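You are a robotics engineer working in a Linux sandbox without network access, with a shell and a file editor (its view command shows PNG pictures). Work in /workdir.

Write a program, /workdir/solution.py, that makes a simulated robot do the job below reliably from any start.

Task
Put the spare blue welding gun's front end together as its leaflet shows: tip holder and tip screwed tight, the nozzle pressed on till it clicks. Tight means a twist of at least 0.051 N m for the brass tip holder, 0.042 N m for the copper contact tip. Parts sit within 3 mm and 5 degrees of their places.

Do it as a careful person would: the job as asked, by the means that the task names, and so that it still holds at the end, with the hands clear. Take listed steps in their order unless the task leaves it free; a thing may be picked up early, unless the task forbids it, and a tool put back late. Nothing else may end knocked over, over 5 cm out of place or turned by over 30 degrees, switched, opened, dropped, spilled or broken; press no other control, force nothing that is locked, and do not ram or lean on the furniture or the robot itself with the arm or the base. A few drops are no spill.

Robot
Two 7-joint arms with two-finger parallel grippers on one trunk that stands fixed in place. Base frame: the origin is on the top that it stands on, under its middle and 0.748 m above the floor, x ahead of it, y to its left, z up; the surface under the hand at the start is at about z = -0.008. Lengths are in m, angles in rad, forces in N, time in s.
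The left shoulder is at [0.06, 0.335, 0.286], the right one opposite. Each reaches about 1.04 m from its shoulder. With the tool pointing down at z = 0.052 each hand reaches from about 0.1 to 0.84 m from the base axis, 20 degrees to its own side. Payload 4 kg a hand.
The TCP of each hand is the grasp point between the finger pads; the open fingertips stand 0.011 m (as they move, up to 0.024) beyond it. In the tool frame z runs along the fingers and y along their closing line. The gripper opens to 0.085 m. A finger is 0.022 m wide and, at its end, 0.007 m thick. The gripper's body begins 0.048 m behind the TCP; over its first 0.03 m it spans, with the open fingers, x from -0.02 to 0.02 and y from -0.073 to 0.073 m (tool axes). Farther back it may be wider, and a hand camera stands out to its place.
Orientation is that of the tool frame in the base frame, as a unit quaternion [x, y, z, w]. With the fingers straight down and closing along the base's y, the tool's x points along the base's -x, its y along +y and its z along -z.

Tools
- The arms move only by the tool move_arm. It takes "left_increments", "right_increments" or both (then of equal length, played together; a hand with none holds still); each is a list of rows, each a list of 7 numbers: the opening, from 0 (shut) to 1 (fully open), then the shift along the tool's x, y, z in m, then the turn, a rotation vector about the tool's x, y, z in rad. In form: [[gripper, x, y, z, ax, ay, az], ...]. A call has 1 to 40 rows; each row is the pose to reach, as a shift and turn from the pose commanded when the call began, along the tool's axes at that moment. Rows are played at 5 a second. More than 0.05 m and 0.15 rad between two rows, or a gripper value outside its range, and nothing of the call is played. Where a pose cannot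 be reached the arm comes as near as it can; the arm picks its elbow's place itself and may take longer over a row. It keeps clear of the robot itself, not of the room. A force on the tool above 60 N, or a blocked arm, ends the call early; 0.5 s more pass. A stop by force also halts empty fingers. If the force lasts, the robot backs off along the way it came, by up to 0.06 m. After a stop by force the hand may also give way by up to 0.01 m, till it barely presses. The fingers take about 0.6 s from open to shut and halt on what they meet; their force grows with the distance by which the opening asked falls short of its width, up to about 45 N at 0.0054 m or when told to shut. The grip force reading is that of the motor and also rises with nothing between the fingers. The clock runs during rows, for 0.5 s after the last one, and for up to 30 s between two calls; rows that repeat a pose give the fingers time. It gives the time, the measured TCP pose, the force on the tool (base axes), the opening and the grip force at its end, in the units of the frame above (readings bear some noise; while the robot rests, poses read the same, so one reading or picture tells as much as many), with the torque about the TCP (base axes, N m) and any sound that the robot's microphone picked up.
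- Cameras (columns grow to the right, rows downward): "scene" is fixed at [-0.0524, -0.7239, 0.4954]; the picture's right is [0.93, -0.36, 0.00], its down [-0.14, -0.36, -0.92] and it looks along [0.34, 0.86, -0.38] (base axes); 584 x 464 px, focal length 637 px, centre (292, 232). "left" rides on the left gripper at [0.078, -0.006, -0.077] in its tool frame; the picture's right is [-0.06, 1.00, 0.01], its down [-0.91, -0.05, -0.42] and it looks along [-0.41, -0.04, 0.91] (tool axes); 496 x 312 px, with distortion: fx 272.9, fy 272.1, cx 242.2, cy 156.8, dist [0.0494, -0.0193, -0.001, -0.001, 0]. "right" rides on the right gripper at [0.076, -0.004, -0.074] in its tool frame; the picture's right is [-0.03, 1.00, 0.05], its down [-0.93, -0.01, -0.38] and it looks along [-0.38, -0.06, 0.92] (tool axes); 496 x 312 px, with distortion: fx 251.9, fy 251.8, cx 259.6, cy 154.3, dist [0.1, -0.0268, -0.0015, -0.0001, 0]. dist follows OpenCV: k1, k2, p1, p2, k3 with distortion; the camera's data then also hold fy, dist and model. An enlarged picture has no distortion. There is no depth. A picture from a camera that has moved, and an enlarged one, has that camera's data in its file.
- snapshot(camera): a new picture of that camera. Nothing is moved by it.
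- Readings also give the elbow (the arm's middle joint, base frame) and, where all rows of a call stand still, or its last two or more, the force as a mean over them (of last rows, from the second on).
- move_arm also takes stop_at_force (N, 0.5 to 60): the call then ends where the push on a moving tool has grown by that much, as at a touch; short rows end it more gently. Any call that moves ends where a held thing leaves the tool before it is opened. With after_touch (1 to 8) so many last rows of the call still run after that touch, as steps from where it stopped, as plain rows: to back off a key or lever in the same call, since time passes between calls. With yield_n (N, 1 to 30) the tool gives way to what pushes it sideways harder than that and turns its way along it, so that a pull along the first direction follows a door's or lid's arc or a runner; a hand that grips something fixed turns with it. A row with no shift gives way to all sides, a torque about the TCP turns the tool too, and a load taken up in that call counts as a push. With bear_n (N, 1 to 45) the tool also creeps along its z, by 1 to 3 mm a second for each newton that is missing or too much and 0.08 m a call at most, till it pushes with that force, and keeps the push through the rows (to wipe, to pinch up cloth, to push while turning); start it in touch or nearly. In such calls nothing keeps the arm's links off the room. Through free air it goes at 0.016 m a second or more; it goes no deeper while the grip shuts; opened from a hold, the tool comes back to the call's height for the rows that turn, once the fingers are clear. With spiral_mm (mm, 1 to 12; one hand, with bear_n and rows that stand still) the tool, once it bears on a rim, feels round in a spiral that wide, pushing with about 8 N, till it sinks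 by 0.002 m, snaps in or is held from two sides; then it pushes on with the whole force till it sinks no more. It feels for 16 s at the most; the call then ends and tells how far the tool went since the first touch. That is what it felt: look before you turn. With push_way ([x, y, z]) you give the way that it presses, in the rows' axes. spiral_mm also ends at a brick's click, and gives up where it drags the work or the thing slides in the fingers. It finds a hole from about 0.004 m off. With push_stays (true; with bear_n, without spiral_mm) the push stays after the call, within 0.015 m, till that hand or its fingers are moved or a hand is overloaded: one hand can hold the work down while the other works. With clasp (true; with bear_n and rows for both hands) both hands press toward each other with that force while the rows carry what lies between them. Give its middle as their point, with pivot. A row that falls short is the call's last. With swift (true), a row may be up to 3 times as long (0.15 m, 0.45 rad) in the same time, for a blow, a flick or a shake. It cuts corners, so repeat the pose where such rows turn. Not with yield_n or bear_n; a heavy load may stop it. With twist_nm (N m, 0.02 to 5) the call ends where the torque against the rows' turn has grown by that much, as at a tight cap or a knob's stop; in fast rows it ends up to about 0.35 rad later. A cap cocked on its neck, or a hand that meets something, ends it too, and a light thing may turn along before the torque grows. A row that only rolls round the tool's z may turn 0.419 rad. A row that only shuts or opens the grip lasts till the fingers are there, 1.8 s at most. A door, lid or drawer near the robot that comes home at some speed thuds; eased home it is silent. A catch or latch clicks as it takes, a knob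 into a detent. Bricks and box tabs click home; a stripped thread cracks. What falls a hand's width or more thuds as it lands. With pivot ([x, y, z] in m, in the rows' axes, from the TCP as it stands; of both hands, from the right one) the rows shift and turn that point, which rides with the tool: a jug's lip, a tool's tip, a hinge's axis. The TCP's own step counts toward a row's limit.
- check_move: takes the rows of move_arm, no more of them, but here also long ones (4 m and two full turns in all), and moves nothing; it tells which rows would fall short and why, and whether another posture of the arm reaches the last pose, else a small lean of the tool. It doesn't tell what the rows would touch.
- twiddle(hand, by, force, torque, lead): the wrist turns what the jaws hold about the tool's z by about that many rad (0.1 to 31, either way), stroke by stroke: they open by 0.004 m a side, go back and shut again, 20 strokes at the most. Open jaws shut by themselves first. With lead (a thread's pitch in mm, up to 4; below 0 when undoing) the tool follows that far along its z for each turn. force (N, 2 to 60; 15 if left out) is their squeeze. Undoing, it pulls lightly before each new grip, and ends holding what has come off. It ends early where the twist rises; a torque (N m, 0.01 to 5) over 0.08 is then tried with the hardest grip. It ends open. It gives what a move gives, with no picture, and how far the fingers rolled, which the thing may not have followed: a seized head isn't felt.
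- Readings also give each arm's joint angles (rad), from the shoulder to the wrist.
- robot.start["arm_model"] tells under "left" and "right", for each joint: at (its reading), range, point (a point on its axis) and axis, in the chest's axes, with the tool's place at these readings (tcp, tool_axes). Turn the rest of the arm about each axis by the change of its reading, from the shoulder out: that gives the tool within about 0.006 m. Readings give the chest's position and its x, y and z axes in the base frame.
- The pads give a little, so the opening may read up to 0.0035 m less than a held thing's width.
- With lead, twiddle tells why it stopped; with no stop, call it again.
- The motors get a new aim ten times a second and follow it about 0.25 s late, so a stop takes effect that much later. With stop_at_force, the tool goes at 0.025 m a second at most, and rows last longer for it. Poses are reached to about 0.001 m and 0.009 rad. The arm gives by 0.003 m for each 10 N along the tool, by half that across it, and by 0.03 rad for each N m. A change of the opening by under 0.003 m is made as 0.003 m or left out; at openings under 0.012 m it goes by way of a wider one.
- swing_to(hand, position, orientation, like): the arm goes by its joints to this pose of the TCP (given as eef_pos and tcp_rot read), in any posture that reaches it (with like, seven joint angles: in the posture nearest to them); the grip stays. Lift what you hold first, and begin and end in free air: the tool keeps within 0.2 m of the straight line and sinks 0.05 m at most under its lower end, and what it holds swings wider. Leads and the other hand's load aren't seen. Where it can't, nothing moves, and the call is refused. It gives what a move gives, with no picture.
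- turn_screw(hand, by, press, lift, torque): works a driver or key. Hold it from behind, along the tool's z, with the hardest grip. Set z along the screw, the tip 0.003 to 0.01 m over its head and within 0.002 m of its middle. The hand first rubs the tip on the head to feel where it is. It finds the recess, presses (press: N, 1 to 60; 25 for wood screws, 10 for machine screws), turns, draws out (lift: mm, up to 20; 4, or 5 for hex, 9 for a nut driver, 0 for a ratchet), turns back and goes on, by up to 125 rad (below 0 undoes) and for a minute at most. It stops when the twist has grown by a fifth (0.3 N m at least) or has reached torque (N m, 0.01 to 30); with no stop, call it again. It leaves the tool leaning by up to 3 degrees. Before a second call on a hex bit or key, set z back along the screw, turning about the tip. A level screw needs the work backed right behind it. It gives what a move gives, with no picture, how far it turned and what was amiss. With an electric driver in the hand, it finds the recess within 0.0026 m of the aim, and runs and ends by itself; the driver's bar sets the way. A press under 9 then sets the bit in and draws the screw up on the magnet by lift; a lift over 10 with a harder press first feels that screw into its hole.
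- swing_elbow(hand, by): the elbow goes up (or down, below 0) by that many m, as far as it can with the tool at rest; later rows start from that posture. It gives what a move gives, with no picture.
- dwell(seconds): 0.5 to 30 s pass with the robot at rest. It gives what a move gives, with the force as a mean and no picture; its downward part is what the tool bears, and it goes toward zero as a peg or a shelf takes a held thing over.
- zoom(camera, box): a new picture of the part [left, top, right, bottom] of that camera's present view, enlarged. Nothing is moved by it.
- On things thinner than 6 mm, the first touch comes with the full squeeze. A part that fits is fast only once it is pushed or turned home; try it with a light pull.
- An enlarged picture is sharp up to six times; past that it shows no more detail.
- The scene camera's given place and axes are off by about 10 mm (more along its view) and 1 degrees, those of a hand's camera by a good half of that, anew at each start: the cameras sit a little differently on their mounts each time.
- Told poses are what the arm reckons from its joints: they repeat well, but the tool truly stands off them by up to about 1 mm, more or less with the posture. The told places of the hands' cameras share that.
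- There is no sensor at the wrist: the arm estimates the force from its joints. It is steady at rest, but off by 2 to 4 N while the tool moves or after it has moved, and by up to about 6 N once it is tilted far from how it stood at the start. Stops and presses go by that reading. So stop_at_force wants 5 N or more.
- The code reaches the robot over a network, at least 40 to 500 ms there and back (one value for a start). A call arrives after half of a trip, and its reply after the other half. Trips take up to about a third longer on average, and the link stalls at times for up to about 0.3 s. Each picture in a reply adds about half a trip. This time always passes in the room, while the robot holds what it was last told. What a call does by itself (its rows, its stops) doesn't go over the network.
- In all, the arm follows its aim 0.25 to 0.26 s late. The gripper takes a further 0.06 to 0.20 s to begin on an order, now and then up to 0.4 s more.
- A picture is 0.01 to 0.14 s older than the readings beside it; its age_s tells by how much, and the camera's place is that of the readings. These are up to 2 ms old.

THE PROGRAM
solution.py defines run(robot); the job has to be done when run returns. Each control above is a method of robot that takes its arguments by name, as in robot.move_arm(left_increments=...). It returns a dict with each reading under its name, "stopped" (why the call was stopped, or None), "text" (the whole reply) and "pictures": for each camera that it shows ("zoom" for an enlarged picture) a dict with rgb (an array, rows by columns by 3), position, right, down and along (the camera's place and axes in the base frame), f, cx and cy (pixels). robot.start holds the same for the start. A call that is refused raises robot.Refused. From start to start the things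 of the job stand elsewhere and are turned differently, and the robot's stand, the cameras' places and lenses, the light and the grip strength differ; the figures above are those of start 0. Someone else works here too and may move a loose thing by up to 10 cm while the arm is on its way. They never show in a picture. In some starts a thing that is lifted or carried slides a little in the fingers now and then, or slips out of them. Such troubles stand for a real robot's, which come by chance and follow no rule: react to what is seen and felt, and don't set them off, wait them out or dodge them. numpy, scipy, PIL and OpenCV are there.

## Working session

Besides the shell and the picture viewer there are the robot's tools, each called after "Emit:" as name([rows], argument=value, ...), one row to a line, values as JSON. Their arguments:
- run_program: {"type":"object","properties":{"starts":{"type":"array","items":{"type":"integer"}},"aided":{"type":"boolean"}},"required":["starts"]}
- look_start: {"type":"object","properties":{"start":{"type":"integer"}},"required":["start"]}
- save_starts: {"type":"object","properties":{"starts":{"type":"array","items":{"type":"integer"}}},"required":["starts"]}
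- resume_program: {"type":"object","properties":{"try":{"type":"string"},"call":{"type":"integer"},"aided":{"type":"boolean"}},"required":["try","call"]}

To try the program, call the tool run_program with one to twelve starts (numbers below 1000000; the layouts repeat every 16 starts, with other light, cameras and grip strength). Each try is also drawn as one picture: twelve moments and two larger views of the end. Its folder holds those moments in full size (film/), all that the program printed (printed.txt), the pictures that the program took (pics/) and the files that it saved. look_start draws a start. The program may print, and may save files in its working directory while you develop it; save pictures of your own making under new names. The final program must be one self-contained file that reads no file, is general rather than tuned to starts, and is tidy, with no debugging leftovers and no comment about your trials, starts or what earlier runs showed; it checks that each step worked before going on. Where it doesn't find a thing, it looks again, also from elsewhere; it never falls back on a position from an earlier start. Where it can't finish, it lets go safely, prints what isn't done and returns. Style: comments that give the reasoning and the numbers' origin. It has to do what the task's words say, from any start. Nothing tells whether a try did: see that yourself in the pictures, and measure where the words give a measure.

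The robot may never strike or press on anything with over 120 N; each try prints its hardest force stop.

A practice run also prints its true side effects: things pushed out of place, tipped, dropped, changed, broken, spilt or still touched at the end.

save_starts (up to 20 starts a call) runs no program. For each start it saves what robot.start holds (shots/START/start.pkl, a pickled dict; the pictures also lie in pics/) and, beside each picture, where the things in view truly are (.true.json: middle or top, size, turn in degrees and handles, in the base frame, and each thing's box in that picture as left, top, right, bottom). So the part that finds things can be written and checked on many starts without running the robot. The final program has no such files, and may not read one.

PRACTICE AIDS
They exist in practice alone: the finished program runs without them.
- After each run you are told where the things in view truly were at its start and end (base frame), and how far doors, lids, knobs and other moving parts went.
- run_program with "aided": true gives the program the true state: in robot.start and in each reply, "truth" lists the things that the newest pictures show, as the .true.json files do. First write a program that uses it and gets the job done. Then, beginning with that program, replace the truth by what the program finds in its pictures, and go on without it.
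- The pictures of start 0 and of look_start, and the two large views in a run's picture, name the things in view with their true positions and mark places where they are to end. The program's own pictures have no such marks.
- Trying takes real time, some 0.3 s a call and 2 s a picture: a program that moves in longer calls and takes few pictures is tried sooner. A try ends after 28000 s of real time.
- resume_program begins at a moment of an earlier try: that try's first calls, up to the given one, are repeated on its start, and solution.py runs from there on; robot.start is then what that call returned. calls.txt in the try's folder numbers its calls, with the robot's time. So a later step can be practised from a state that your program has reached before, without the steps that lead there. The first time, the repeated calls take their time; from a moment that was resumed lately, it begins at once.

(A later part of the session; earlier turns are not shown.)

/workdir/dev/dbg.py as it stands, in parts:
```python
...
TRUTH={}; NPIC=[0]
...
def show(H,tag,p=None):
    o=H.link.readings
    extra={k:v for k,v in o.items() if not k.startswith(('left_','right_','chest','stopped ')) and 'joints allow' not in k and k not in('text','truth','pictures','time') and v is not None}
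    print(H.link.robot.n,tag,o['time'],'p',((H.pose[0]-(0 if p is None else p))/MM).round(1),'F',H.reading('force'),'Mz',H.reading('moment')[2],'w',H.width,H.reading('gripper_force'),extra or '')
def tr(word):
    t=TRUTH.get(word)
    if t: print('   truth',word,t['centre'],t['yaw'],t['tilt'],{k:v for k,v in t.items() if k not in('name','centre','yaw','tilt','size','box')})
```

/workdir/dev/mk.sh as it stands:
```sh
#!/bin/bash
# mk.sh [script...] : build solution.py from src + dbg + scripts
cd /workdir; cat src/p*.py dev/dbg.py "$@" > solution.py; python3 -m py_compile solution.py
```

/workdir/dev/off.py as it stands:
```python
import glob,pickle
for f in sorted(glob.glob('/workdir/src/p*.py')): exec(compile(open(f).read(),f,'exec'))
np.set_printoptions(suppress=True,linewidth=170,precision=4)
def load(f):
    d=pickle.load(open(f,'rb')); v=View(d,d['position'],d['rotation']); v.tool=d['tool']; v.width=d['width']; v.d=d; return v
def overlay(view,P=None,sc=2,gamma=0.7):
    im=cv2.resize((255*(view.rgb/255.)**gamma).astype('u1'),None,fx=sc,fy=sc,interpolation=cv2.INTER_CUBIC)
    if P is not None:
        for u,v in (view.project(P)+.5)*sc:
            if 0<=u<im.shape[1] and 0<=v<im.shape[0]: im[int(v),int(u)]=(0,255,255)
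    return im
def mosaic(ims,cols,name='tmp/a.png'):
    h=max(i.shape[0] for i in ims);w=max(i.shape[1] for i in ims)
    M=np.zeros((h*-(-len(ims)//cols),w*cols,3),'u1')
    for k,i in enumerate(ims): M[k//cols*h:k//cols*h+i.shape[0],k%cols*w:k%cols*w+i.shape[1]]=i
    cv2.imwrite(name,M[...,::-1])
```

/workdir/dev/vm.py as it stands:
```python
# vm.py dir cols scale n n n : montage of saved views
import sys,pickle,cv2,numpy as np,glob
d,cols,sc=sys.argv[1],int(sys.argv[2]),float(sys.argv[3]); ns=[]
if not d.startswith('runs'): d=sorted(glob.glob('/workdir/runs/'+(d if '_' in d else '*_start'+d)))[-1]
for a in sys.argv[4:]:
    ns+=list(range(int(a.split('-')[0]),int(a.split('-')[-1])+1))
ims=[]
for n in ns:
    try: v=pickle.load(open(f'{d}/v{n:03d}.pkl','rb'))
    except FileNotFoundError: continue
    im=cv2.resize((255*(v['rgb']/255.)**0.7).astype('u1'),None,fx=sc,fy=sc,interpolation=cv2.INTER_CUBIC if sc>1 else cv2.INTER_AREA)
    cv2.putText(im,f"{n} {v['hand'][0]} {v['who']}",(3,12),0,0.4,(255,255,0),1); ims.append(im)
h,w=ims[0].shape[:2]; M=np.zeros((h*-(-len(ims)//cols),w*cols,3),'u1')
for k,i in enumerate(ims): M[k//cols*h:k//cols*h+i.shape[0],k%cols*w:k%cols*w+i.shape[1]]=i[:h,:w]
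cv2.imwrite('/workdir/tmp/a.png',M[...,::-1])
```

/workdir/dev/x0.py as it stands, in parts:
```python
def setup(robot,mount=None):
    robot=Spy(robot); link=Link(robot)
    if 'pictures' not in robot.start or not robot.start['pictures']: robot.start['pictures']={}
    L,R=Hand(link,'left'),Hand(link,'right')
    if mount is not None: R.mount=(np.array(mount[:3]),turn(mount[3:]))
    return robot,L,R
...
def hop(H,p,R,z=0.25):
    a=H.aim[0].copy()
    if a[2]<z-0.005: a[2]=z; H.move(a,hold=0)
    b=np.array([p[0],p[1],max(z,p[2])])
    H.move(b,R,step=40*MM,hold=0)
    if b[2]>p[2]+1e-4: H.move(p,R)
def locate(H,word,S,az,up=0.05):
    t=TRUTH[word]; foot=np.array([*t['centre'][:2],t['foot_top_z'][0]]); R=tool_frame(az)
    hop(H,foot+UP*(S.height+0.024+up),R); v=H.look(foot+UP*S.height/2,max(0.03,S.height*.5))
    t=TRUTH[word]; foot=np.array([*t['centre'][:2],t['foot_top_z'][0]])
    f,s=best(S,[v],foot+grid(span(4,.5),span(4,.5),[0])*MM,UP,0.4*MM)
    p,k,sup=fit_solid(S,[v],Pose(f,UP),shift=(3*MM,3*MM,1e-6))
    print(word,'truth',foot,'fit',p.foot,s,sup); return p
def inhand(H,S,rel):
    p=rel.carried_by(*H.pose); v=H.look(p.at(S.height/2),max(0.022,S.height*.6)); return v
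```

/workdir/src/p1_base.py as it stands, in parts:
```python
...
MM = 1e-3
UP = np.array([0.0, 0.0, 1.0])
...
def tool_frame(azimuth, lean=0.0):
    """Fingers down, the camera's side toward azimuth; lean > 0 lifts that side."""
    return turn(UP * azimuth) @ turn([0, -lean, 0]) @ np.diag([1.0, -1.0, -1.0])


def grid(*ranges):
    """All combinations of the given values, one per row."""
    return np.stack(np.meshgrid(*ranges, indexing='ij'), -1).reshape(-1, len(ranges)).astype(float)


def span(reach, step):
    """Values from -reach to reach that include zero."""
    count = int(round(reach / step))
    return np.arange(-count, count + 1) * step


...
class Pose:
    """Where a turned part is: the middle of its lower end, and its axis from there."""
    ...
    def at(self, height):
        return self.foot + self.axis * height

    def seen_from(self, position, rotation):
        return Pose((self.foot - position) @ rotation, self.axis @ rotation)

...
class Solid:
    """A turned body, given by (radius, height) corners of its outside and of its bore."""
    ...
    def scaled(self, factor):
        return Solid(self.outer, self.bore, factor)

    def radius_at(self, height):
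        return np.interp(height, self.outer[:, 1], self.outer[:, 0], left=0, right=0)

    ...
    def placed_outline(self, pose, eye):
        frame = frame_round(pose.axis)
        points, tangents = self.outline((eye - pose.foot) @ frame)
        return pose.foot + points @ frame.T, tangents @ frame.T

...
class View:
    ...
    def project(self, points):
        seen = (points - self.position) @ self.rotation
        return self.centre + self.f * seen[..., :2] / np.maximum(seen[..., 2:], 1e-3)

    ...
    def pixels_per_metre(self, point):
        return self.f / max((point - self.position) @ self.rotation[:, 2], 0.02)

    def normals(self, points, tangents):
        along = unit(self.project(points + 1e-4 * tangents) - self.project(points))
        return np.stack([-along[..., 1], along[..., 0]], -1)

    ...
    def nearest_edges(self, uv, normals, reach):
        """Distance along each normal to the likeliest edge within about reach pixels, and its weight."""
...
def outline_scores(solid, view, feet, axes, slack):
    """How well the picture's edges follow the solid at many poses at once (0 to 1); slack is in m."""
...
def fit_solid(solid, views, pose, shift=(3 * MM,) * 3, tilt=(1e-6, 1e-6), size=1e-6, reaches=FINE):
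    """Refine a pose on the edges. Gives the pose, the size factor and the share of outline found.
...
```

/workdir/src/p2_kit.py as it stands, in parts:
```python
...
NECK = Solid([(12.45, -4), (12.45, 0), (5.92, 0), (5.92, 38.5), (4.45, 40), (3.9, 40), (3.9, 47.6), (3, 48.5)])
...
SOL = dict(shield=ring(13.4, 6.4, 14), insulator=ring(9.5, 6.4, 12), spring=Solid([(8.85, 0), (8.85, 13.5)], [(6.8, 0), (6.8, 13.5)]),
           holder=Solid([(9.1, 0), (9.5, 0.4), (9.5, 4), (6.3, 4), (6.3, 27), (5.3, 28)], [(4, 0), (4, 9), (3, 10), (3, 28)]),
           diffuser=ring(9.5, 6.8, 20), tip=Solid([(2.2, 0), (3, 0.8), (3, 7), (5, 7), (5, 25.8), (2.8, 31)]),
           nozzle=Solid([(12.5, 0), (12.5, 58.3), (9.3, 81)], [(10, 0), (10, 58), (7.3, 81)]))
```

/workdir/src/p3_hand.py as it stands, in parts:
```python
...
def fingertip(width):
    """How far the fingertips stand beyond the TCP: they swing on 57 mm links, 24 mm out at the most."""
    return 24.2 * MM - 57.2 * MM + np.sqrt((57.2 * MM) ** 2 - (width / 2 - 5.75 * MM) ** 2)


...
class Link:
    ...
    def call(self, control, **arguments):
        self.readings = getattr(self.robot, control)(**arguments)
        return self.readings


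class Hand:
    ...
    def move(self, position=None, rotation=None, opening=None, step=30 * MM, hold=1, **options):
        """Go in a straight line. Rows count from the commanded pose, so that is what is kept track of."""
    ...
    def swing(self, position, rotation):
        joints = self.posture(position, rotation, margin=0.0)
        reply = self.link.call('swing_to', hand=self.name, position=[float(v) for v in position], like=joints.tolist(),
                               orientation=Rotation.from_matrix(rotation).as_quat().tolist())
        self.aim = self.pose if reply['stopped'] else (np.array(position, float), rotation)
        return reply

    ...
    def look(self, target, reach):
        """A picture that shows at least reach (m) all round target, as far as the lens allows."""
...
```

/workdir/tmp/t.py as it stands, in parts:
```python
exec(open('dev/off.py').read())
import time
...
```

View /workdir/tmp/a.png

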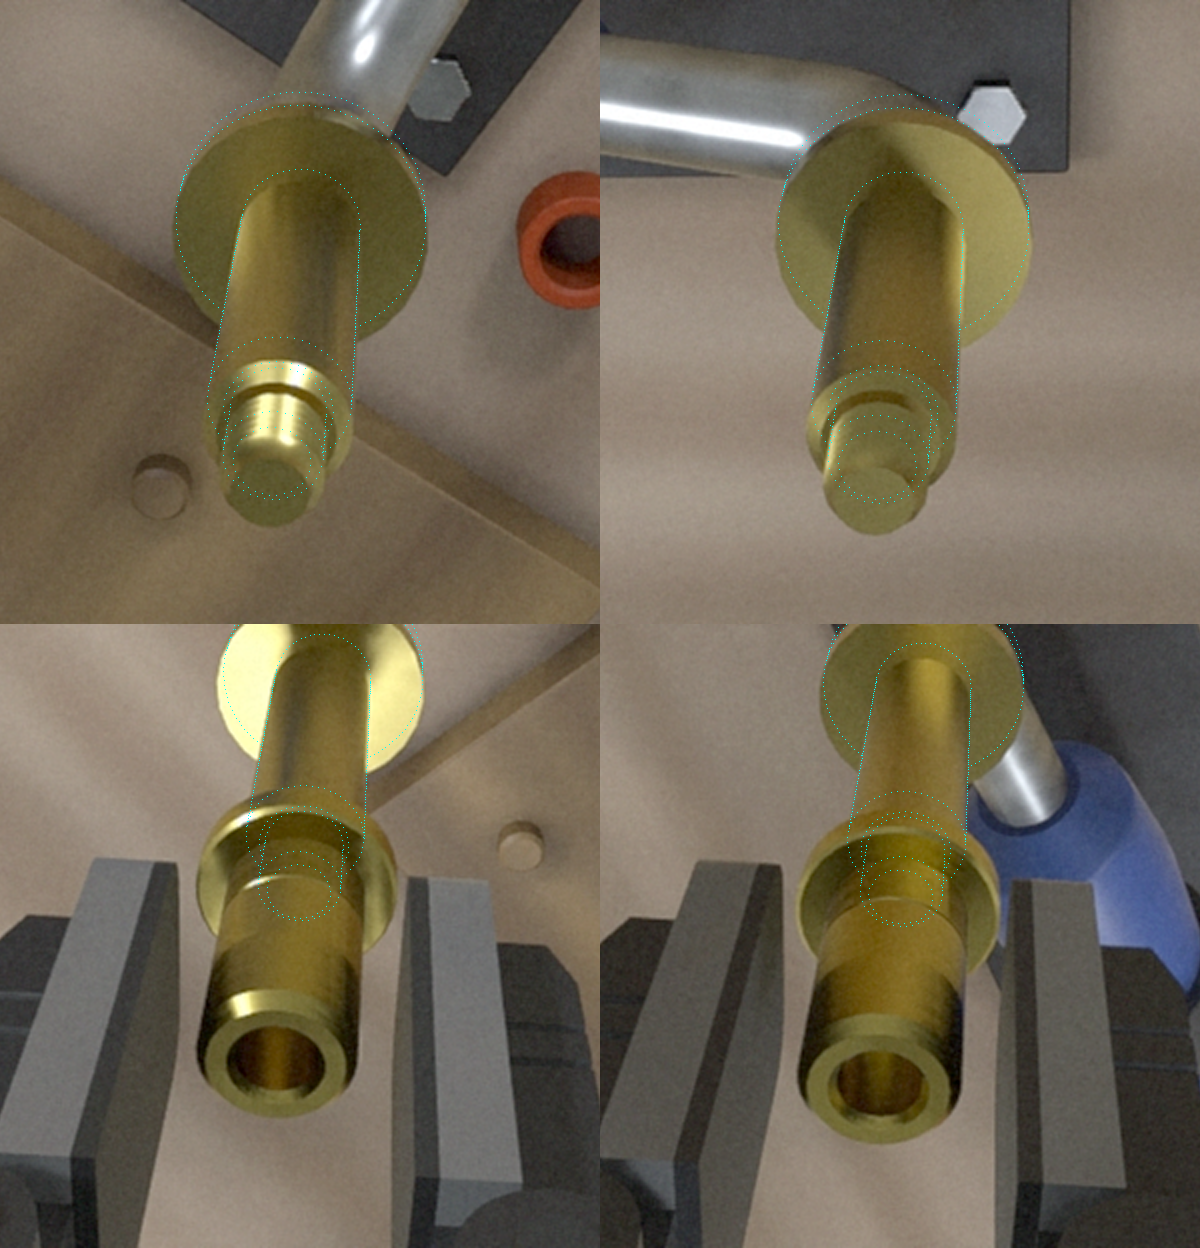

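```bash
cd /workdir && cat > tmp/t2.py <<'E'
exec(open('dev/off.py').read())
V=[load(f'runs/011_start2/v00{n}.pkl') for n in(6,7,8)]
feet=np.array([0.27945,0.02778,0.1084])+grid(span(1.5,.5),span(1.5,.5),span(10,.5))*MM
s=np.mean([outline_scores(NECK,v,feet,UP,.4*MM) for v in V],0); print(s.max())
p,k,sup=fit_solid(NECK,V,Pose(feet[s.argmax()],UP),size=.05); print(p,k,sup)
for v in V: print(fit_solid(NECK.scaled(k),[v],p))
def profile_fit(make,x0,views,pose,free=0.4):
    # per-view lateral offsets + profile params
    x0=np.array(x0,float); n=len(x0)
    from scipy.optimize import least_squares
    poses=[pose]*len(views)
    for it,reach in enumerate([.6,.4,.3,.25,.2,.2]):
        S=make(x0)
        poses=[fit_solid(S,[v],q,shift=(1e-3,1e-3,1e-6),reaches=[reach*MM]*2)[0] for v,q in zip(views,poses)]
        obs=[]
        for v,q in zip(views,poses):
            P,T=S.placed_outline(q,v.position); uv=v.project(P); N=v.normals(P,T); px=max(reach*MM*v.pixels_per_metre(q.foot),1.5)
            o,w=v.nearest_edges(uv,N,px); L=P-q.foot; r=np.hypot(L[:,0],L[:,1]); C=np.vstack([S.outer,S.bore])
            d=np.hypot(r[:,None]-C[:,0],L[:,2:]-C[:,1]); j=d.argmin(1); rim=d.min(1)<1e-7
            obs.append((v,q,uv+o[:,None]*N,N,w/(1+(3*o/px)**2),L,r,j,rim))
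        def res(x):
            S=make(x[:n]); C=np.vstack([S.outer,S.bore]); out=[(x[:n]-x0)/free*.3,x[n:]/0.3]
            for i,(v,q,uv,N,w,L,r,j,rim) in enumerate(obs):
                rr=np.where(rim,C[j,0],S.radius_at(L[:,2])); zz=np.where(rim,C[j,1],L[:,2])
                P=q.foot+np.c_[L[:,:2]*(rr/r)[:,None]+x[n+2*i:n+2*i+2]*MM,zz]; out.append(((v.project(P)-uv)*N).sum(1)*np.sqrt(w))
            return np.concatenate(out)
        x0=least_squares(res,np.r_[x0,np.zeros(2*len(views))],diff_step=None).x[:n]
    print(x0.round(2),[q.foot.round(4) for q in poses]); return make(x0),poses
ims=[]
S,ps=profile_fit(lambda x:Solid([(x[0],-x[1]),(x[0],0),(x[2],0),(x[2],x[3]),(x[4],x[5]),(x[6],x[5]),(x[6],x[7]),(x[8],x[9])]),np.array([12.45,4,5.92,38.5,4.45,40,3.9,47.6,3,48.5])*k,V,p)
ims+=[overlay(v,S.placed_outline(q,v.position)[0])[:,300:700] for v,q in zip(V[:1],ps)]
V=[load(f'runs/012_start2/v00{n}.pkl') for n in(1,4,7)]
mk=lambda x:Solid([(x[0],0),(x[0],x[1]),(x[2],x[3]),(x[4],x[3]),(x[4],x[5]),(x[4],x[6]),(x[7],x[8])],[(x[9],10),(x[9],x[10]),(x[11],x[8])])
x0=[9.5,3.6,9.1,4,6.3,9,27,5.3,28,3.2,27.2,3.8]
p,_,sup=fit_solid(mk(x0),V,Pose(np.array([.316,-.1225,.014]),UP)); print(p,sup)
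S,ps=profile_fit(mk,x0,V,p)
ims+=[overlay(v,S.placed_outline(q,v.position)[0])[:,300:700] for v,q in zip(V,ps)]
V=[load(f'runs/012_start2/v00{n}.pkl') for n in(2,4,5)]
mk=lambda x:Solid([(x[0],0),(x[0],x[1]),(x[2],x[3])],[(x[4],x[3]-2),(x[4],x[3])]); x0=[5,18.8,2.8,24,.7]
p,_,sup=fit_solid(mk(x0),V,Pose(np.array([.319,-.154,.014]),UP)); print(p,sup)
S,ps=profile_fit(mk,x0,V,p)
ims+=[overlay(v,S.placed_outline(q,v.position)[0])[:,300:700] for v,q in zip(V[::2],ps[::2])]
V=[load(f'runs/012_start2/v00{n}.pkl') for n in(3,6)]
mk=lambda x:Solid([(x[0],0),(x[0],x[1]),(x[2],x[3])],[(x[4],10),(x[4],x[3])]); x0=[12.5,58.3,9.3,81,7.3]
p,_,sup=fit_solid(mk(x0),V,Pose(np.array([.364,-.101,.014]),UP)); print(p,sup)
S,ps=profile_fit(mk,x0,V,p)
ims+=[overlay(v,S.placed_outline(q,v.position)[0])[:,300:700] for v,q in zip(V,ps)]
mosaic(ims,4); print(V[0].d['truth']['tip'],V[0].d['truth']['nozzle'])
E
python3 tmp/t2.py; cp tmp/t2.py tmp/prof.py
```

```text
0.70881647
Pose(foot=array([0.2794, 0.0278, 0.1126]), axis=array([0., 0., 1.])) 1.0047621738160664 0.5986993657854782
(Pose(foot=array([0.2794, 0.028 , 0.1128]), axis=array([ 0., -0.,  1.])), np.float64(1.0000000000052733), 0.6893382352941176)
(Pose(foot=array([0.2795, 0.0278, 0.1128]), axis=array([ 0., -0.,  1.])), np.float64(1.000000000005243), 0.7255985267034991)
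(Pose(foot=array([0.2792, 0.0277, 0.1122]), axis=array([0., 0., 1.])), np.float64(0.9999999999926701), 0.6309963099630996)
[12.47  3.97  5.94 39.11  4.82 40.74  3.94 47.41  2.97 49.5 ] [array([0.2794, 0.028 , 0.1126]), array([0.2794, 0.0278, 0.1126]), array([0.2794, 0.0277, 0.1126])]
Pose(foot=array([ 0.3161, -0.1226,  0.0134]), axis=array([0., 0., 1.])) 0.31313351959000674
[ 9.24  3.09  9.08  4.11  6.4   9.97 26.58  5.48 28.18  3.58 26.75  3.88] [array([ 0.3162, -0.1233,  0.0134]), array([ 0.3149, -0.1228,  0.0134]), array([ 0.3161, -0.1226,  0.0134])]
Pose(foot=array([ 0.319 , -0.1548,  0.0121]), axis=array([0., 0., 1.])) 0.3738406983087834
[ 4.92 18.49  2.79 24.17  0.58] [array([ 0.319 , -0.1548,  0.0121]), array([ 0.3184, -0.1549,  0.0121]), array([ 0.3184, -0.1547,  0.0121])]
Pose(foot=array([ 0.3648, -0.1016,  0.0128]), axis=array([-0., -0.,  1.])) 0.6204819277108433
[12.41 58.42  9.15 80.95  7.16] [array([ 0.3648, -0.1018,  0.0128]), array([ 0.3652, -0.1017,  0.0128])]
{'name': 'copper contact tip', 'centre': [0.319, -0.154, 0.022], 'size': [0.01, 0.01, 0.031], 'yaw': -85.0, 'tilt': 0, 'foot_top_z': [0.007, 0.038]} {'name': 'gas nozzle', 'centre': [0.364, -0.101, 0.054], 'size': [0.025, 0.025, 0.08], 'yaw': -5.0, 'tilt': 0, 'foot_top_z': [0.014, 0.094]}
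```

View /workdir/tmp/a.png

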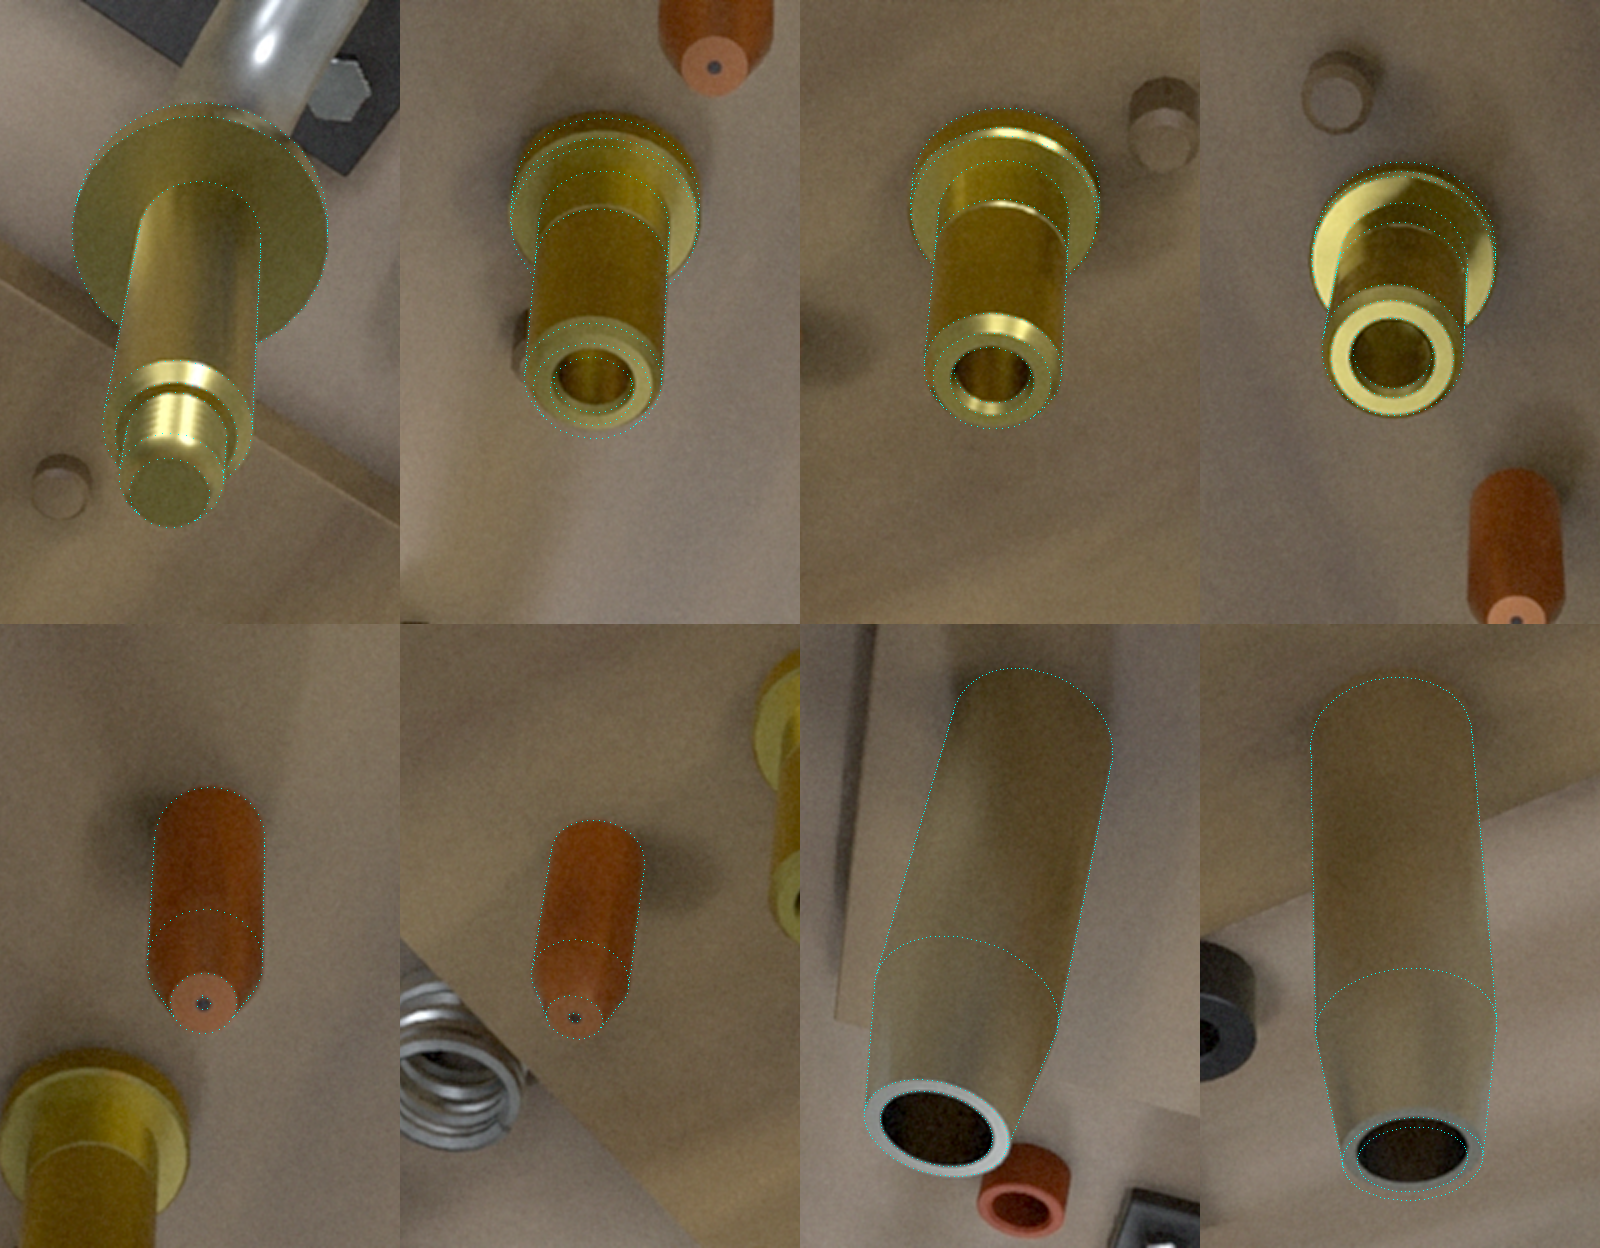

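```bash
cd /workdir
tail -7 runs/013_start2/calls.txt; cat > dev/x3.py <<'E'
M2=[0.071915, 0.004241, -0.076244, -0.38229, -0.38963, 1.473753]
neck=Pose(np.array([0.2794,0.0278,0.1126]),UP); k=0.997
def run(robot):
    robot,L,H=setup(robot,M2)
    word='holder'; q=neck.at(0.040+0.0341)
    o=H.link.call('twiddle',hand='right',by=9.42,lead=1.25,torque=0.1); show(H,'tw',q); H.look(neck.at(0.055),0.028); tr(word); print(o['text'][-300:])
    H.aim=H.pose; H.opening=0.03; H.move(neck.at(0.14)); az=1.1; R=tool_frame(az); H.swing(neck.at(0.14),R)
    word='diffuser'; S=SOL[word].scaled(k)
    TRUTH[word]=dict(centre=[0.209,-0.182,0.028],foot_top_z=[0.0,0.042])
    p=locate(H,word,S,az,up=0.07)
    g=p.at(fingertip(0.019)+5*MM)
    H.move(g+UP*0.025); H.move(g,step=5*MM,stop_at_force=8); show(H,'down',g)
    H.move(opening=15*MM,hold=4); show(H,'grip',g); rel=p.seen_from(*H.pose)
    H.move(g+UP*0.1); inhand(H,S,rel); tr(word)
    q=neck.at(0.073)-R@rel.foot; hop(H,q,R); show(H,'over',q); H.look(neck.at(0.07),0.028); tr(word)
    q=neck.at(0.047)-R@rel.foot; H.move(q,step=1.5*MM,stop_at_force=6); show(H,'in',q); H.look(neck.at(0.055),0.028); tr(word)
    H.move(opening=28*MM,hold=3); H.move(neck.at(0.12)); H.look(neck.at(0.055),0.028); tr(word)
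    word='tip'; S=SOL[word].scaled(k); H.opening=0.022
    TRUTH[word]=dict(centre=[0.319,-0.154,0.028],foot_top_z=[0.007,0.042])
    p=locate(H,word,S,az,up=0.07)
    g=p.at(fingertip(0.01)+10*MM)
    H.move(g+UP*0.025); H.move(g,step=5*MM,stop_at_force=8); show(H,'down',g)
    H.move(opening=6*MM,hold=4); show(H,'grip',g); rel=p.seen_from(*H.pose); print(rel)
    H.move(g+UP*0.1); inhand(H,S,rel); tr(word); H.look(p.at(0.007),0.02)
    q=neck.at(0.073)-R@rel.foot; hop(H,q,R); show(H,'over',q); H.look(neck.at(0.08),0.028); tr(word)
    q=neck.at(0.061)-R@rel.foot; H.move(q,step=1*MM,stop_at_force=5); show(H,'in',q); H.look(neck.at(0.08),0.028); tr(word)
    H.move(bear_n=4,hold=6); show(H,'bear',q); H.look(neck.at(0.08),0.028); tr(word)
    for i in range(5):
        o=H.link.call('twiddle',hand='right',by=9.42,lead=1.0,torque=0.085); show(H,'tw',q); H.look(neck.at(0.08),0.028); tr(word)
        if o['stopped']: print(o['text'][-200:]); break
E
dev/mk.sh dev/x0.py dev/x3.py
```

```text
51 109.6 s snapshot
52 154.6 s twiddle
53 154.8 s zoom
54 199.8 s twiddle
55 199.9 s zoom
56 241.9 s twiddle
57 242.1 s zoom
```

Emit:
resume_program(try="013_start2", call=54, aided=true)

```text
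start 2: the program ran to its end; ended at 395 s after 46 calls; force stops 0; side effects: the hand isn't clear of mt holder; picture: runs/014_start2/film.png
truly, at the start (base frame, m): black heat shield middle [0.417, -0.163, 0.007], turned 166.0 degrees; red insulator middle [0.337, 0.017, 0.006], turned -5.0 degrees; nozzle spring middle [0.34, -0.189, 0.007], turned 25.0 degrees; white gas diffuser middle [0.209, -0.182, 0.01], turned 33.0 degrees; brass tip holder middle [0.316, -0.123, 0.028], turned -4.0 degrees; copper contact tip middle [0.319, -0.154, 0.022], turned -85.0 degrees; gas nozzle middle [0.364, -0.101, 0.054], turned -5.0 degrees; long steel rib middle [0.346, -0.342, 0.03], turned -90.0 degrees; long steel rib middle [0.312, -0.341, 0.03], turned -90.0 degrees; long steel rib middle [0.38, -0.342, 0.03], turned -90.0 degrees; long steel rib middle [0.279, -0.341, 0.03], turned -90.0 degrees; welding gun leaflet middle [0.558, 0.124, 0.122], turned -84.0 degrees; long rib comb middle [0.329, -0.341, 0.012], turned -90.0 degrees; black leg insert middle [0.446, -0.365, 0.01], turned -85.0 degrees; black leg insert middle [0.467, -0.291, 0.01], turned -72.0 degrees; black leg insert middle [0.463, -0.214, 0.01], turned -97.0 degrees
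truly, at the end (base frame, m): black heat shield middle [0.417, -0.163, 0.007], turned 166.0 degrees; red insulator middle [0.337, 0.017, 0.006], turned -5.0 degrees; nozzle spring middle [0.34, -0.189, 0.007], turned 25.0 degrees; white gas diffuser middle [0.209, -0.182, 0.01], turned 33.0 degrees; brass tip holder middle [0.279, 0.028, 0.168], turned -88.0 degrees; copper contact tip middle [0.279, 0.028, 0.19], turned 25.0 degrees; gas nozzle middle [0.364, -0.101, 0.054], turned -5.0 degrees; gun parts board middle [0.315, -0.105, 0.015], turned -85.0 degrees; thick brass washer middle [0.18, 0.238, 0.004], turned -66.0 degrees; welding gun leaflet middle [0.558, 0.124, 0.122], turned -84.0 degrees; hand guard middle [0.332, 0.318, 0.006], turned -45.0 degrees; black leg insert middle [0.463, -0.214, 0.01], turned -97.0 degrees; timing sprocket middle [0.181, 0.319, 0.011], turned -76.0 degrees; dumbbell grip middle [0.312, 0.477, 0.054], turned -138.0 degrees; rusty dumbbell disc middle [0.22, 0.617, 0.016], turned -61.0 degrees; hand guard middle [0.267, 0.368, 0.006], turned -85.0 degrees
and out of reach, approached as far as the arm can': 'row 3 (row 3: joint 4 at its end (1 is at the shoulder); short by 0.006 m and 0.0 rad)'}
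12 grip 241.8 p [ 2.1  1.9 37.1] F [ 1.2  2.2 -1.4] Mz -0.1 w 0.0143 0.0 
   truth diffuser [0.209, -0.182, 0.01] 33.0 0 {'foot_top_z': [0.0, 0.02]}
16 over 247.3 p [-0.  -0.3 -0. ] F [ 0.9  1.3 -3.9] Mz -0.13 w 0.0143 0.0 
   truth diffuser [0.209, -0.182, 0.01] 33.0 0 {'foot_top_z': [0.0, 0.02]}
18 in 252.0 p [-0.  -0.2  0.1] F [ 1.4  2.8 -1.1] Mz 0.0 w 0.0143 0.0 
   truth diffuser [0.209, -0.182, 0.01] 33.0 0 {'foot_top_z': [0.0, 0.02]}
   truth diffuser [0.209, -0.182, 0.01] 33.0 0 {'foot_top_z': [0.0, 0.02]}
tip truth [ 0.319 -0.154  0.007] fit [ 0.3193 -0.1539  0.007 ] 0.772691 0.8615384615384616
28 down 263.9 p [ 0.  -0.4  0. ] F [ 0.5  2.2 -0.1] Mz -0.04 w 0.0224 0.1 
29 grip 265.8 p [ 0.  -0.5  0. ] F [ 0.4  2.3 -0.2] Mz -0.04 w 0.0099 41.0 
Pose(foot=array([ 0.0004, -0.0001,  0.0342]), axis=array([ 0.0021, -0.0034, -1.    ]))
   truth tip [0.319, -0.154, 0.122] -85.0 0 {'foot_top_z': [0.107, 0.138]}
35 over 272.7 p [ 0.4 -0.7  0.3] F [ 1.4  2.3 -4.6] Mz -0.06 w 0.0099 41.1 
   truth tip [0.279, 0.026, 0.201] -85.0 0 {'foot_top_z': [0.186, 0.217]}
37 in 275.1 p [ 0.5 -0.1  7.3] F [ 1.8  1.2 -1.2] Mz -0.02 w 0.0099 41.8 {'stopped': "stopped in row 7 (right hand): the force on the tool changed by as much as was asked; the commanded pose now lies on the row's line, as far along as the tool got"}
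   truth tip [0.279, 0.027, 0.196] -85.0 0 {'foot_top_z': [0.181, 0.211]}
39 bear 277.5 p [0.1 0.6 5.2] F [-0.1  4.   4.9] Mz -0.05 w 0.0099 41.3 
   truth tip [0.279, 0.028, 0.194] -85.0 0 {'foot_top_z': [0.178, 0.209]}
41 tw 322.5 p [0.2 0.6 3. ] F [ 1.1  3.  -2.6] Mz 0.03 w 0.0164 0.0 {'fingers rolled': 9.425, 'strokes': 5}
   truth tip [0.279, 0.028, 0.192] 95.0 0 {'foot_top_z': [0.177, 0.208]}
43 tw 366.9 p [0.4 0.6 2.1] F [ 0.9  2.3 -2.6] Mz -0.08 w 0.0156 0.1 {'fingers rolled': 9.425, 'strokes': 5}
   truth tip [0.279, 0.028, 0.191] -86.0 0 {'foot_top_z': [0.175, 0.206]}
45 tw 394.8 p [0.8 1.1 1.7] F [ 0.7  2.6 -2.5] Mz -0.16 w 0.0151 0.1 {'stopped': 'the twist at the wrist rose to the torque asked for', 'fingers rolled': 4.102, 'strokes': 4}
   truth tip [0.279, 0.028, 0.19] 25.0 0 {'foot_top_z': [0.175, 0.205]}
28]
chest position: [-0.0001, 0.0, 0.2857]
chest axes: [[1.0, 0.0, 0.0], [0.0, 1.0, 0.0], [0.0, 0.0, 1.0]]
fingers rolled: 4.102
strokes: 4
stopped: the twist at the wrist rose to the torque asked for
```

```bash
cd /workdir && head -16 runs/014_start2/printed.txt | cut -c1-400; python3 dev/vm.py runs/014_start2 3 1 1 2 8 9 10 11 12 13 15
```

```text
3 tw 225.0 p [-0.2  0.   2.7] F [ 0.4  3.  -1.4] Mz -0.13 w 0.0195 0.1 {'stopped': 'the twist at the wrist rose to the torque asked for', 'fingers rolled': 1.501, 'strokes': 3}
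   truth holder [0.279, 0.028, 0.168] -86.0 0 {'foot_top_z': [0.154, 0.181]}
t_joint angles: [1.124, 0.394, 0.15, 1.77, -0.073, 0.993, -0.367]
right_elbow: [0.135, -0.1858, 0.6739]
chest position: [-0.0001, 0.0, 0.2857]
chest axes: [[1.0, 0.0, 0.0], [0.0, 1.0, 0.0], [0.0, 0.0, 1.0]]
fingers rolled: 1.501
strokes: 3
stopped: the twist at the wrist rose to the torque asked for
diffuser truth [ 0.209 -0.182  0.   ] fit [ 0.2089 -0.181   0.    ] 0.7558953 0.6157024793388429
11 down 239.9 p [ 2.1  1.9 37. ] F [ 1.2  2.2 -1.4] Mz -0.1 w 0.0304 0.0 {'right hand out of reach, approached as far as the arm can': 'row 3 (row 3: joint 4 at its end (1 is at the shoulder); short by 0.006 m and 0.0 rad)'}
12 grip 241.8 p [ 2.1  1.9 37.1] F [ 1.2  2.2 -1.4] Mz -0.1 w 0.0143 0.0 
   truth diffuser [0.209, -0.182, 0.01] 33.0 0 {'foot_top_z': [0.0, 0.02]}
16 over 247.3 p [-0.  -0.3 -0. ] F [ 0.9  1.3 -3.9] Mz -0.13 w 0.0143 0.0 
   truth diffuser [0.209, -0.182, 0.01] 33.0 0 {'foot_top_z': [0.0, 0.02]}
18 in 252.0 p [-0.  -0.2  0.1] F [ 1.4  2.8 -1.1] Mz 0.0 w 0.0143 0.0 
```

View /workdir/tmp/a.png

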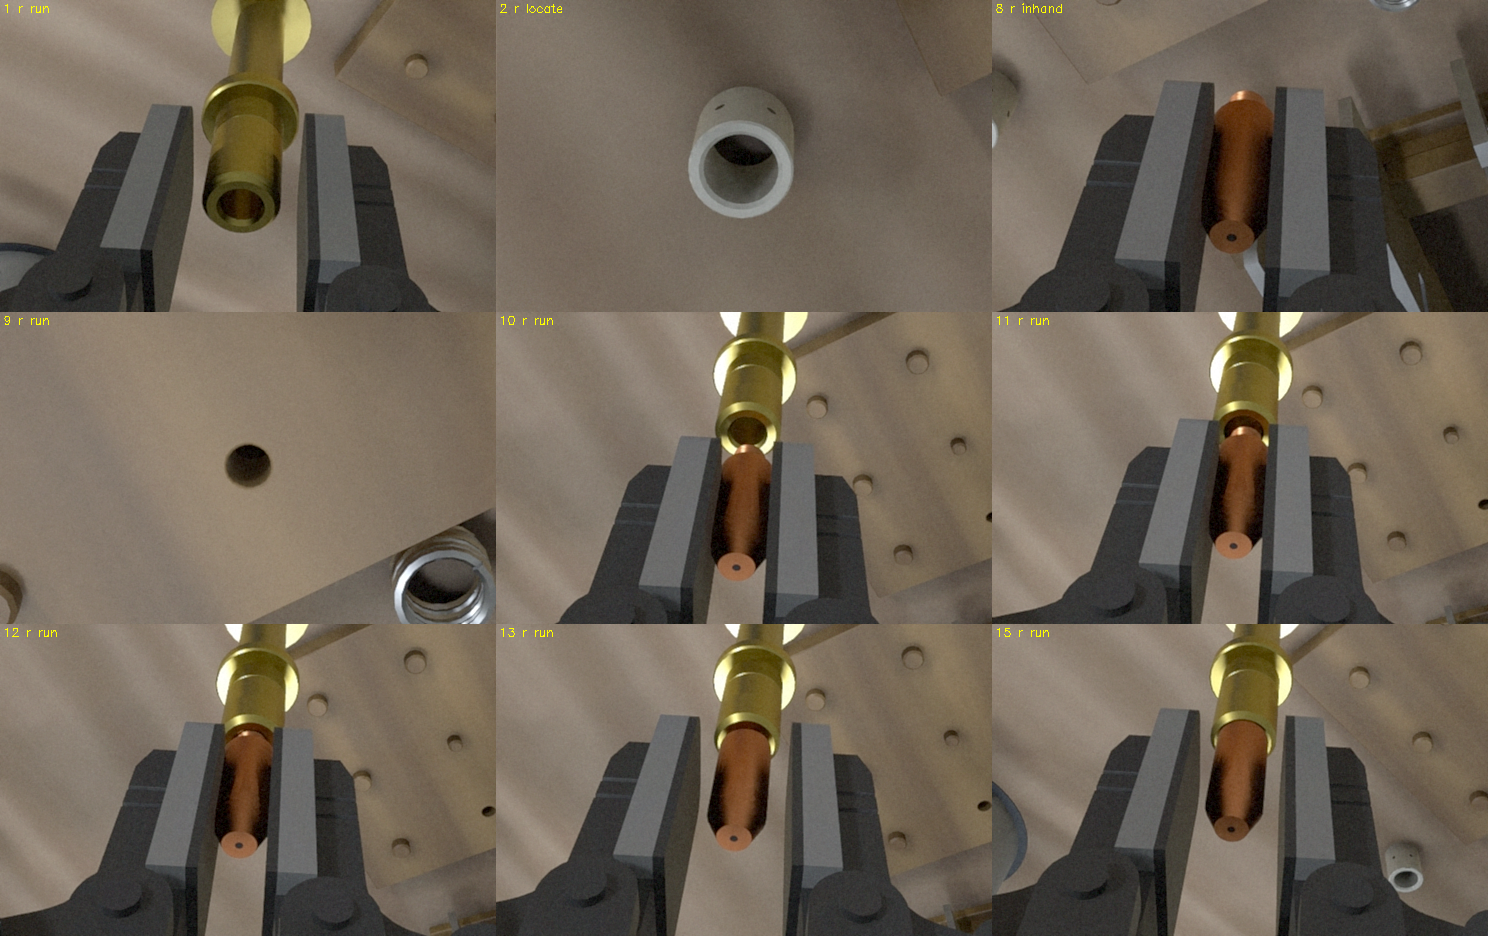

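```bash
cd /workdir
tail -2 runs/014_start2/calls.txt; cat > dev/x3.py <<'E'
M2=[0.071915, 0.004241, -0.076244, -0.38229, -0.38963, 1.473753]
neck=Pose(np.array([0.2794,0.0278,0.1126]),UP); k=0.997
def run(robot):
    robot,L,H=setup(robot,M2)
    H.opening=0.04; H.move(neck.at(0.16)); az=1.1; R=tool_frame(az); H.swing(neck.at(0.16),R)
    word='nozzle'; S=SOL[word].scaled(k)
    TRUTH[word]=dict(centre=[0.364,-0.101,0.028],foot_top_z=[0.014,0.042])
    p=locate(H,word,S,az,up=0.05)
    g=p.at(fingertip(0.025)+32*MM)
    H.move(g+UP*0.06); H.move(g,step=5*MM,stop_at_force=8); show(H,'down',g)
    H.move(opening=21*MM,hold=4); show(H,'grip',g); rel=p.seen_from(*H.pose)
    H.move(g+UP*0.1); inhand(H,S,rel); tr(word); H.look(p.foot,0.025)
    q=neck.at(0.098)-R@rel.foot; hop(H,q,R,z=0.3); show(H,'over',q); H.look(neck.at(0.1),0.05); tr(word)
    for h in(80,60,45,35,25,18,14,10):
        q=neck.at(h*MM)-R@rel.foot; o=H.move(q,step=2*MM,stop_at_force=6); show(H,'in%d'%h,q); H.look(neck.at(0.055),0.05); tr(word)
        if o['stopped']: break
    q=neck.at(14*MM)-R@rel.foot
    for f in(5,10,15,20,25,30,40):
        o=H.move(bear_n=f,hold=5,opening=0); show(H,'bear%d'%f,q); H.look(neck.at(0.055),0.05); tr(word)
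    H.move(H.aim[0]+UP*0.002); H.move(opening=0.04,hold=3); H.move(neck.at(0.16)); H.look(neck.at(0.055),0.05); tr(word)
E
dev/mk.sh dev/x0.py dev/x3.py
```

```text
99 394.8 s twiddle
100 395.0 s zoom
```

Emit:
resume_program(try="014_start2", call=99, aided=true)

```text
start 2: the program ran to its end; ended at 458 s after 51 calls; force stops 0; side effects: none; picture: runs/015_start2/film.png
truly, at the start (base frame, m): black heat shield middle [0.417, -0.163, 0.007], turned 166.0 degrees; red insulator middle [0.337, 0.017, 0.006], turned -5.0 degrees; nozzle spring middle [0.34, -0.189, 0.007], turned 25.0 degrees; white gas diffuser middle [0.209, -0.182, 0.01], turned 33.0 degrees; brass tip holder middle [0.316, -0.123, 0.028], turned -4.0 degrees; copper contact tip middle [0.319, -0.154, 0.022], turned -85.0 degrees; gas nozzle middle [0.364, -0.101, 0.054], turned -5.0 degrees; long steel rib middle [0.346, -0.342, 0.03], turned -90.0 degrees; long steel rib middle [0.312, -0.341, 0.03], turned -90.0 degrees; long steel rib middle [0.38, -0.342, 0.03], turned -90.0 degrees; long steel rib middle [0.279, -0.341, 0.03], turned -90.0 degrees; welding gun leaflet middle [0.558, 0.124, 0.122], turned -84.0 degrees; long rib comb middle [0.329, -0.341, 0.012], turned -90.0 degrees; black leg insert middle [0.446, -0.365, 0.01], turned -85.0 degrees; black leg insert middle [0.467, -0.291, 0.01], turned -72.0 degrees; black leg insert middle [0.463, -0.214, 0.01], turned -97.0 degrees
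truly, at the end (base frame, m): black heat shield middle [0.417, -0.163, 0.007], turned 166.0 degrees; red insulator middle [0.337, 0.017, 0.006], turned -5.0 degrees; nozzle spring middle [0.34, -0.189, 0.007], turned 25.0 degrees; white gas diffuser middle [0.209, -0.182, 0.01], turned 33.0 degrees; brass tip holder middle [0.279, 0.028, 0.168], turned -83.0 degrees; copper contact tip middle [0.279, 0.028, 0.19], turned 30.0 degrees; gas nozzle middle [0.365, -0.101, 0.054], turned -11.0 degrees; gun parts board middle [0.315, -0.105, 0.015], turned -85.0 degrees; welding gun leaflet middle [0.558, 0.124, 0.122], turned -84.0 degrees; thick brass washer middle [0.18, 0.238, 0.004], turned -66.0 degrees; dumbbell grip middle [0.312, 0.477, 0.054], turned -138.0 degrees; hand guard middle [0.332, 0.318, 0.006], turned -45.0 degrees; black leg insert middle [0.463, -0.214, 0.01], turned -97.0 degrees; timing sprocket middle [0.181, 0.319, 0.011], turned -76.0 degrees; rusty dumbbell disc middle [0.22, 0.617, 0.016], turned -61.0 degrees; dumbbell leaflet middle [0.539, 0.604, 0.122], turned -88.0 degrees
 -1.5] Mz -0.16 w 0.0208 0.0 
   truth nozzle [0.365, -0.101, 0.054] -11.0 0 {'foot_top_z': [0.014, 0.094]}
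18 in80 420.4 p [-0.1  0.1  0.3] F [ 1.9  2.6 -3. ] Mz -0.03 w 0.0208 0.0 
   truth nozzle [0.365, -0.101, 0.054] -11.0 0 {'foot_top_z': [0.014, 0.094]}
20 in60 423.5 p [-0.1  0.2  0.2] F [ 2.2  2.3 -1.8] Mz -0.01 w 0.0208 0.0 
   truth nozzle [0.365, -0.101, 0.054] -11.0 0 {'foot_top_z': [0.014, 0.094]}
22 in45 426.3 p [-0.3 -0.7  0.3] F [ 2.4  2.6 -0.9] Mz 0.04 w 0.0208 0.0 
   truth nozzle [0.365, -0.101, 0.054] -11.0 0 {'foot_top_z': [0.014, 0.094]}
24 in35 428.7 p [-0.4 -0.2  0.3] F [ 0.6  1.  -2.5] Mz -0.06 w 0.0208 0.0 
   truth nozzle [0.365, -0.101, 0.054] -11.0 0 {'foot_top_z': [0.014, 0.094]}
26 in25 431.1 p [-0.3 -0.1 -0.1] F [ 2.2  3.6 -1.9] Mz -0.11 w 0.0208 0.0 
   truth nozzle [0.365, -0.101, 0.054] -11.0 0 {'foot_top_z': [0.014, 0.094]}
28 in18 433.0 p [-0.1  0.4 -0.6] F [ 2.3  2.4 -2.1] Mz -0.03 w 0.0208 0.0 
   truth nozzle [0.365, -0.101, 0.054] -11.0 0 {'foot_top_z': [0.014, 0.094]}
30 in14 434.6 p [-0.2 -0.1 -0.2] F [ 2.2  2.  -1.5] Mz -0.01 w 0.0208 0.0 
   truth nozzle [0.365, -0.101, 0.054] -11.0 0 {'foot_top_z': [0.014, 0.094]}
32 in10 436.4 p [-0.1  0.2  0.1] F [ 0.8  2.4 -0.9] Mz -0.02 w 0.0208 0.0 
   truth nozzle [0.365, -0.101, 0.054] -11.0 0 {'foot_top_z': [0.014, 0.094]}
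34 bear5 439.0 p [ 0.   0.6 -0.7] F [-1.3  2.9  3.5] Mz -0.17 w 0.0127 60.9 
   truth nozzle [0.365, -0.101, 0.054] -11.0 0 {'foot_top_z': [0.014, 0.094]}
36 bear10 441.2 p [ 0.   0.6 -0.7] F [-2.4  1.1  9.7] Mz -0.17 w 0.0127 60.9 
   truth nozzle [0.365, -0.101, 0.054] -11.0 0 {'foot_top_z': [0.014, 0.094]}
38 bear15 443.4 p [-0.1  0.6 -0.8] F [-3.1 -0.1 13.6] Mz -0.17 w 0.0127 60.8 
   truth nozzle [0.365, -0.101, 0.054] -11.0 0 {'foot_top_z': [0.014, 0.094]}
40 bear20 445.6 p [-0.1  0.6 -0.8] F [-4.  -1.8 19.7] Mz -0.17 w 0.0127 59.9 
   truth nozzle [0.365, -0.101, 0.054] -11.0 0 {'foot_top_z': [0.014, 0.094]}
42 bear25 447.7 p [-0.1  0.6 -0.9] F [-4.9 -3.4 25.8] Mz -0.18 w 0.0127 60.3 
   truth nozzle [0.365, -0.101, 0.054] -11.0 0 {'foot_top_z': [0.014, 0.094]}
44 bear30 449.9 p [-0.1  0.6 -1. ] F [-5.7 -4.9 31.9] Mz -0.16 w 0.0127 60.5 
   truth nozzle [0.365, -0.101, 0.054] -11.0 0 {'foot_top_z': [0.014, 0.094]}
46 bear40 452.1 p [-0.1  0.6 -1.2] F [-7.  -7.3 39.4] Mz -0.17 w 0.0127 60.6 
   truth nozzle [0.365, -0.101, 0.054] -11.0 0 {'foot_top_z': [0.014, 0.094]}
   truth nozzle [0.365, -0.101, 0.054] -11.0 0 {'foot_top_z': [0.014, 0.094]}
```

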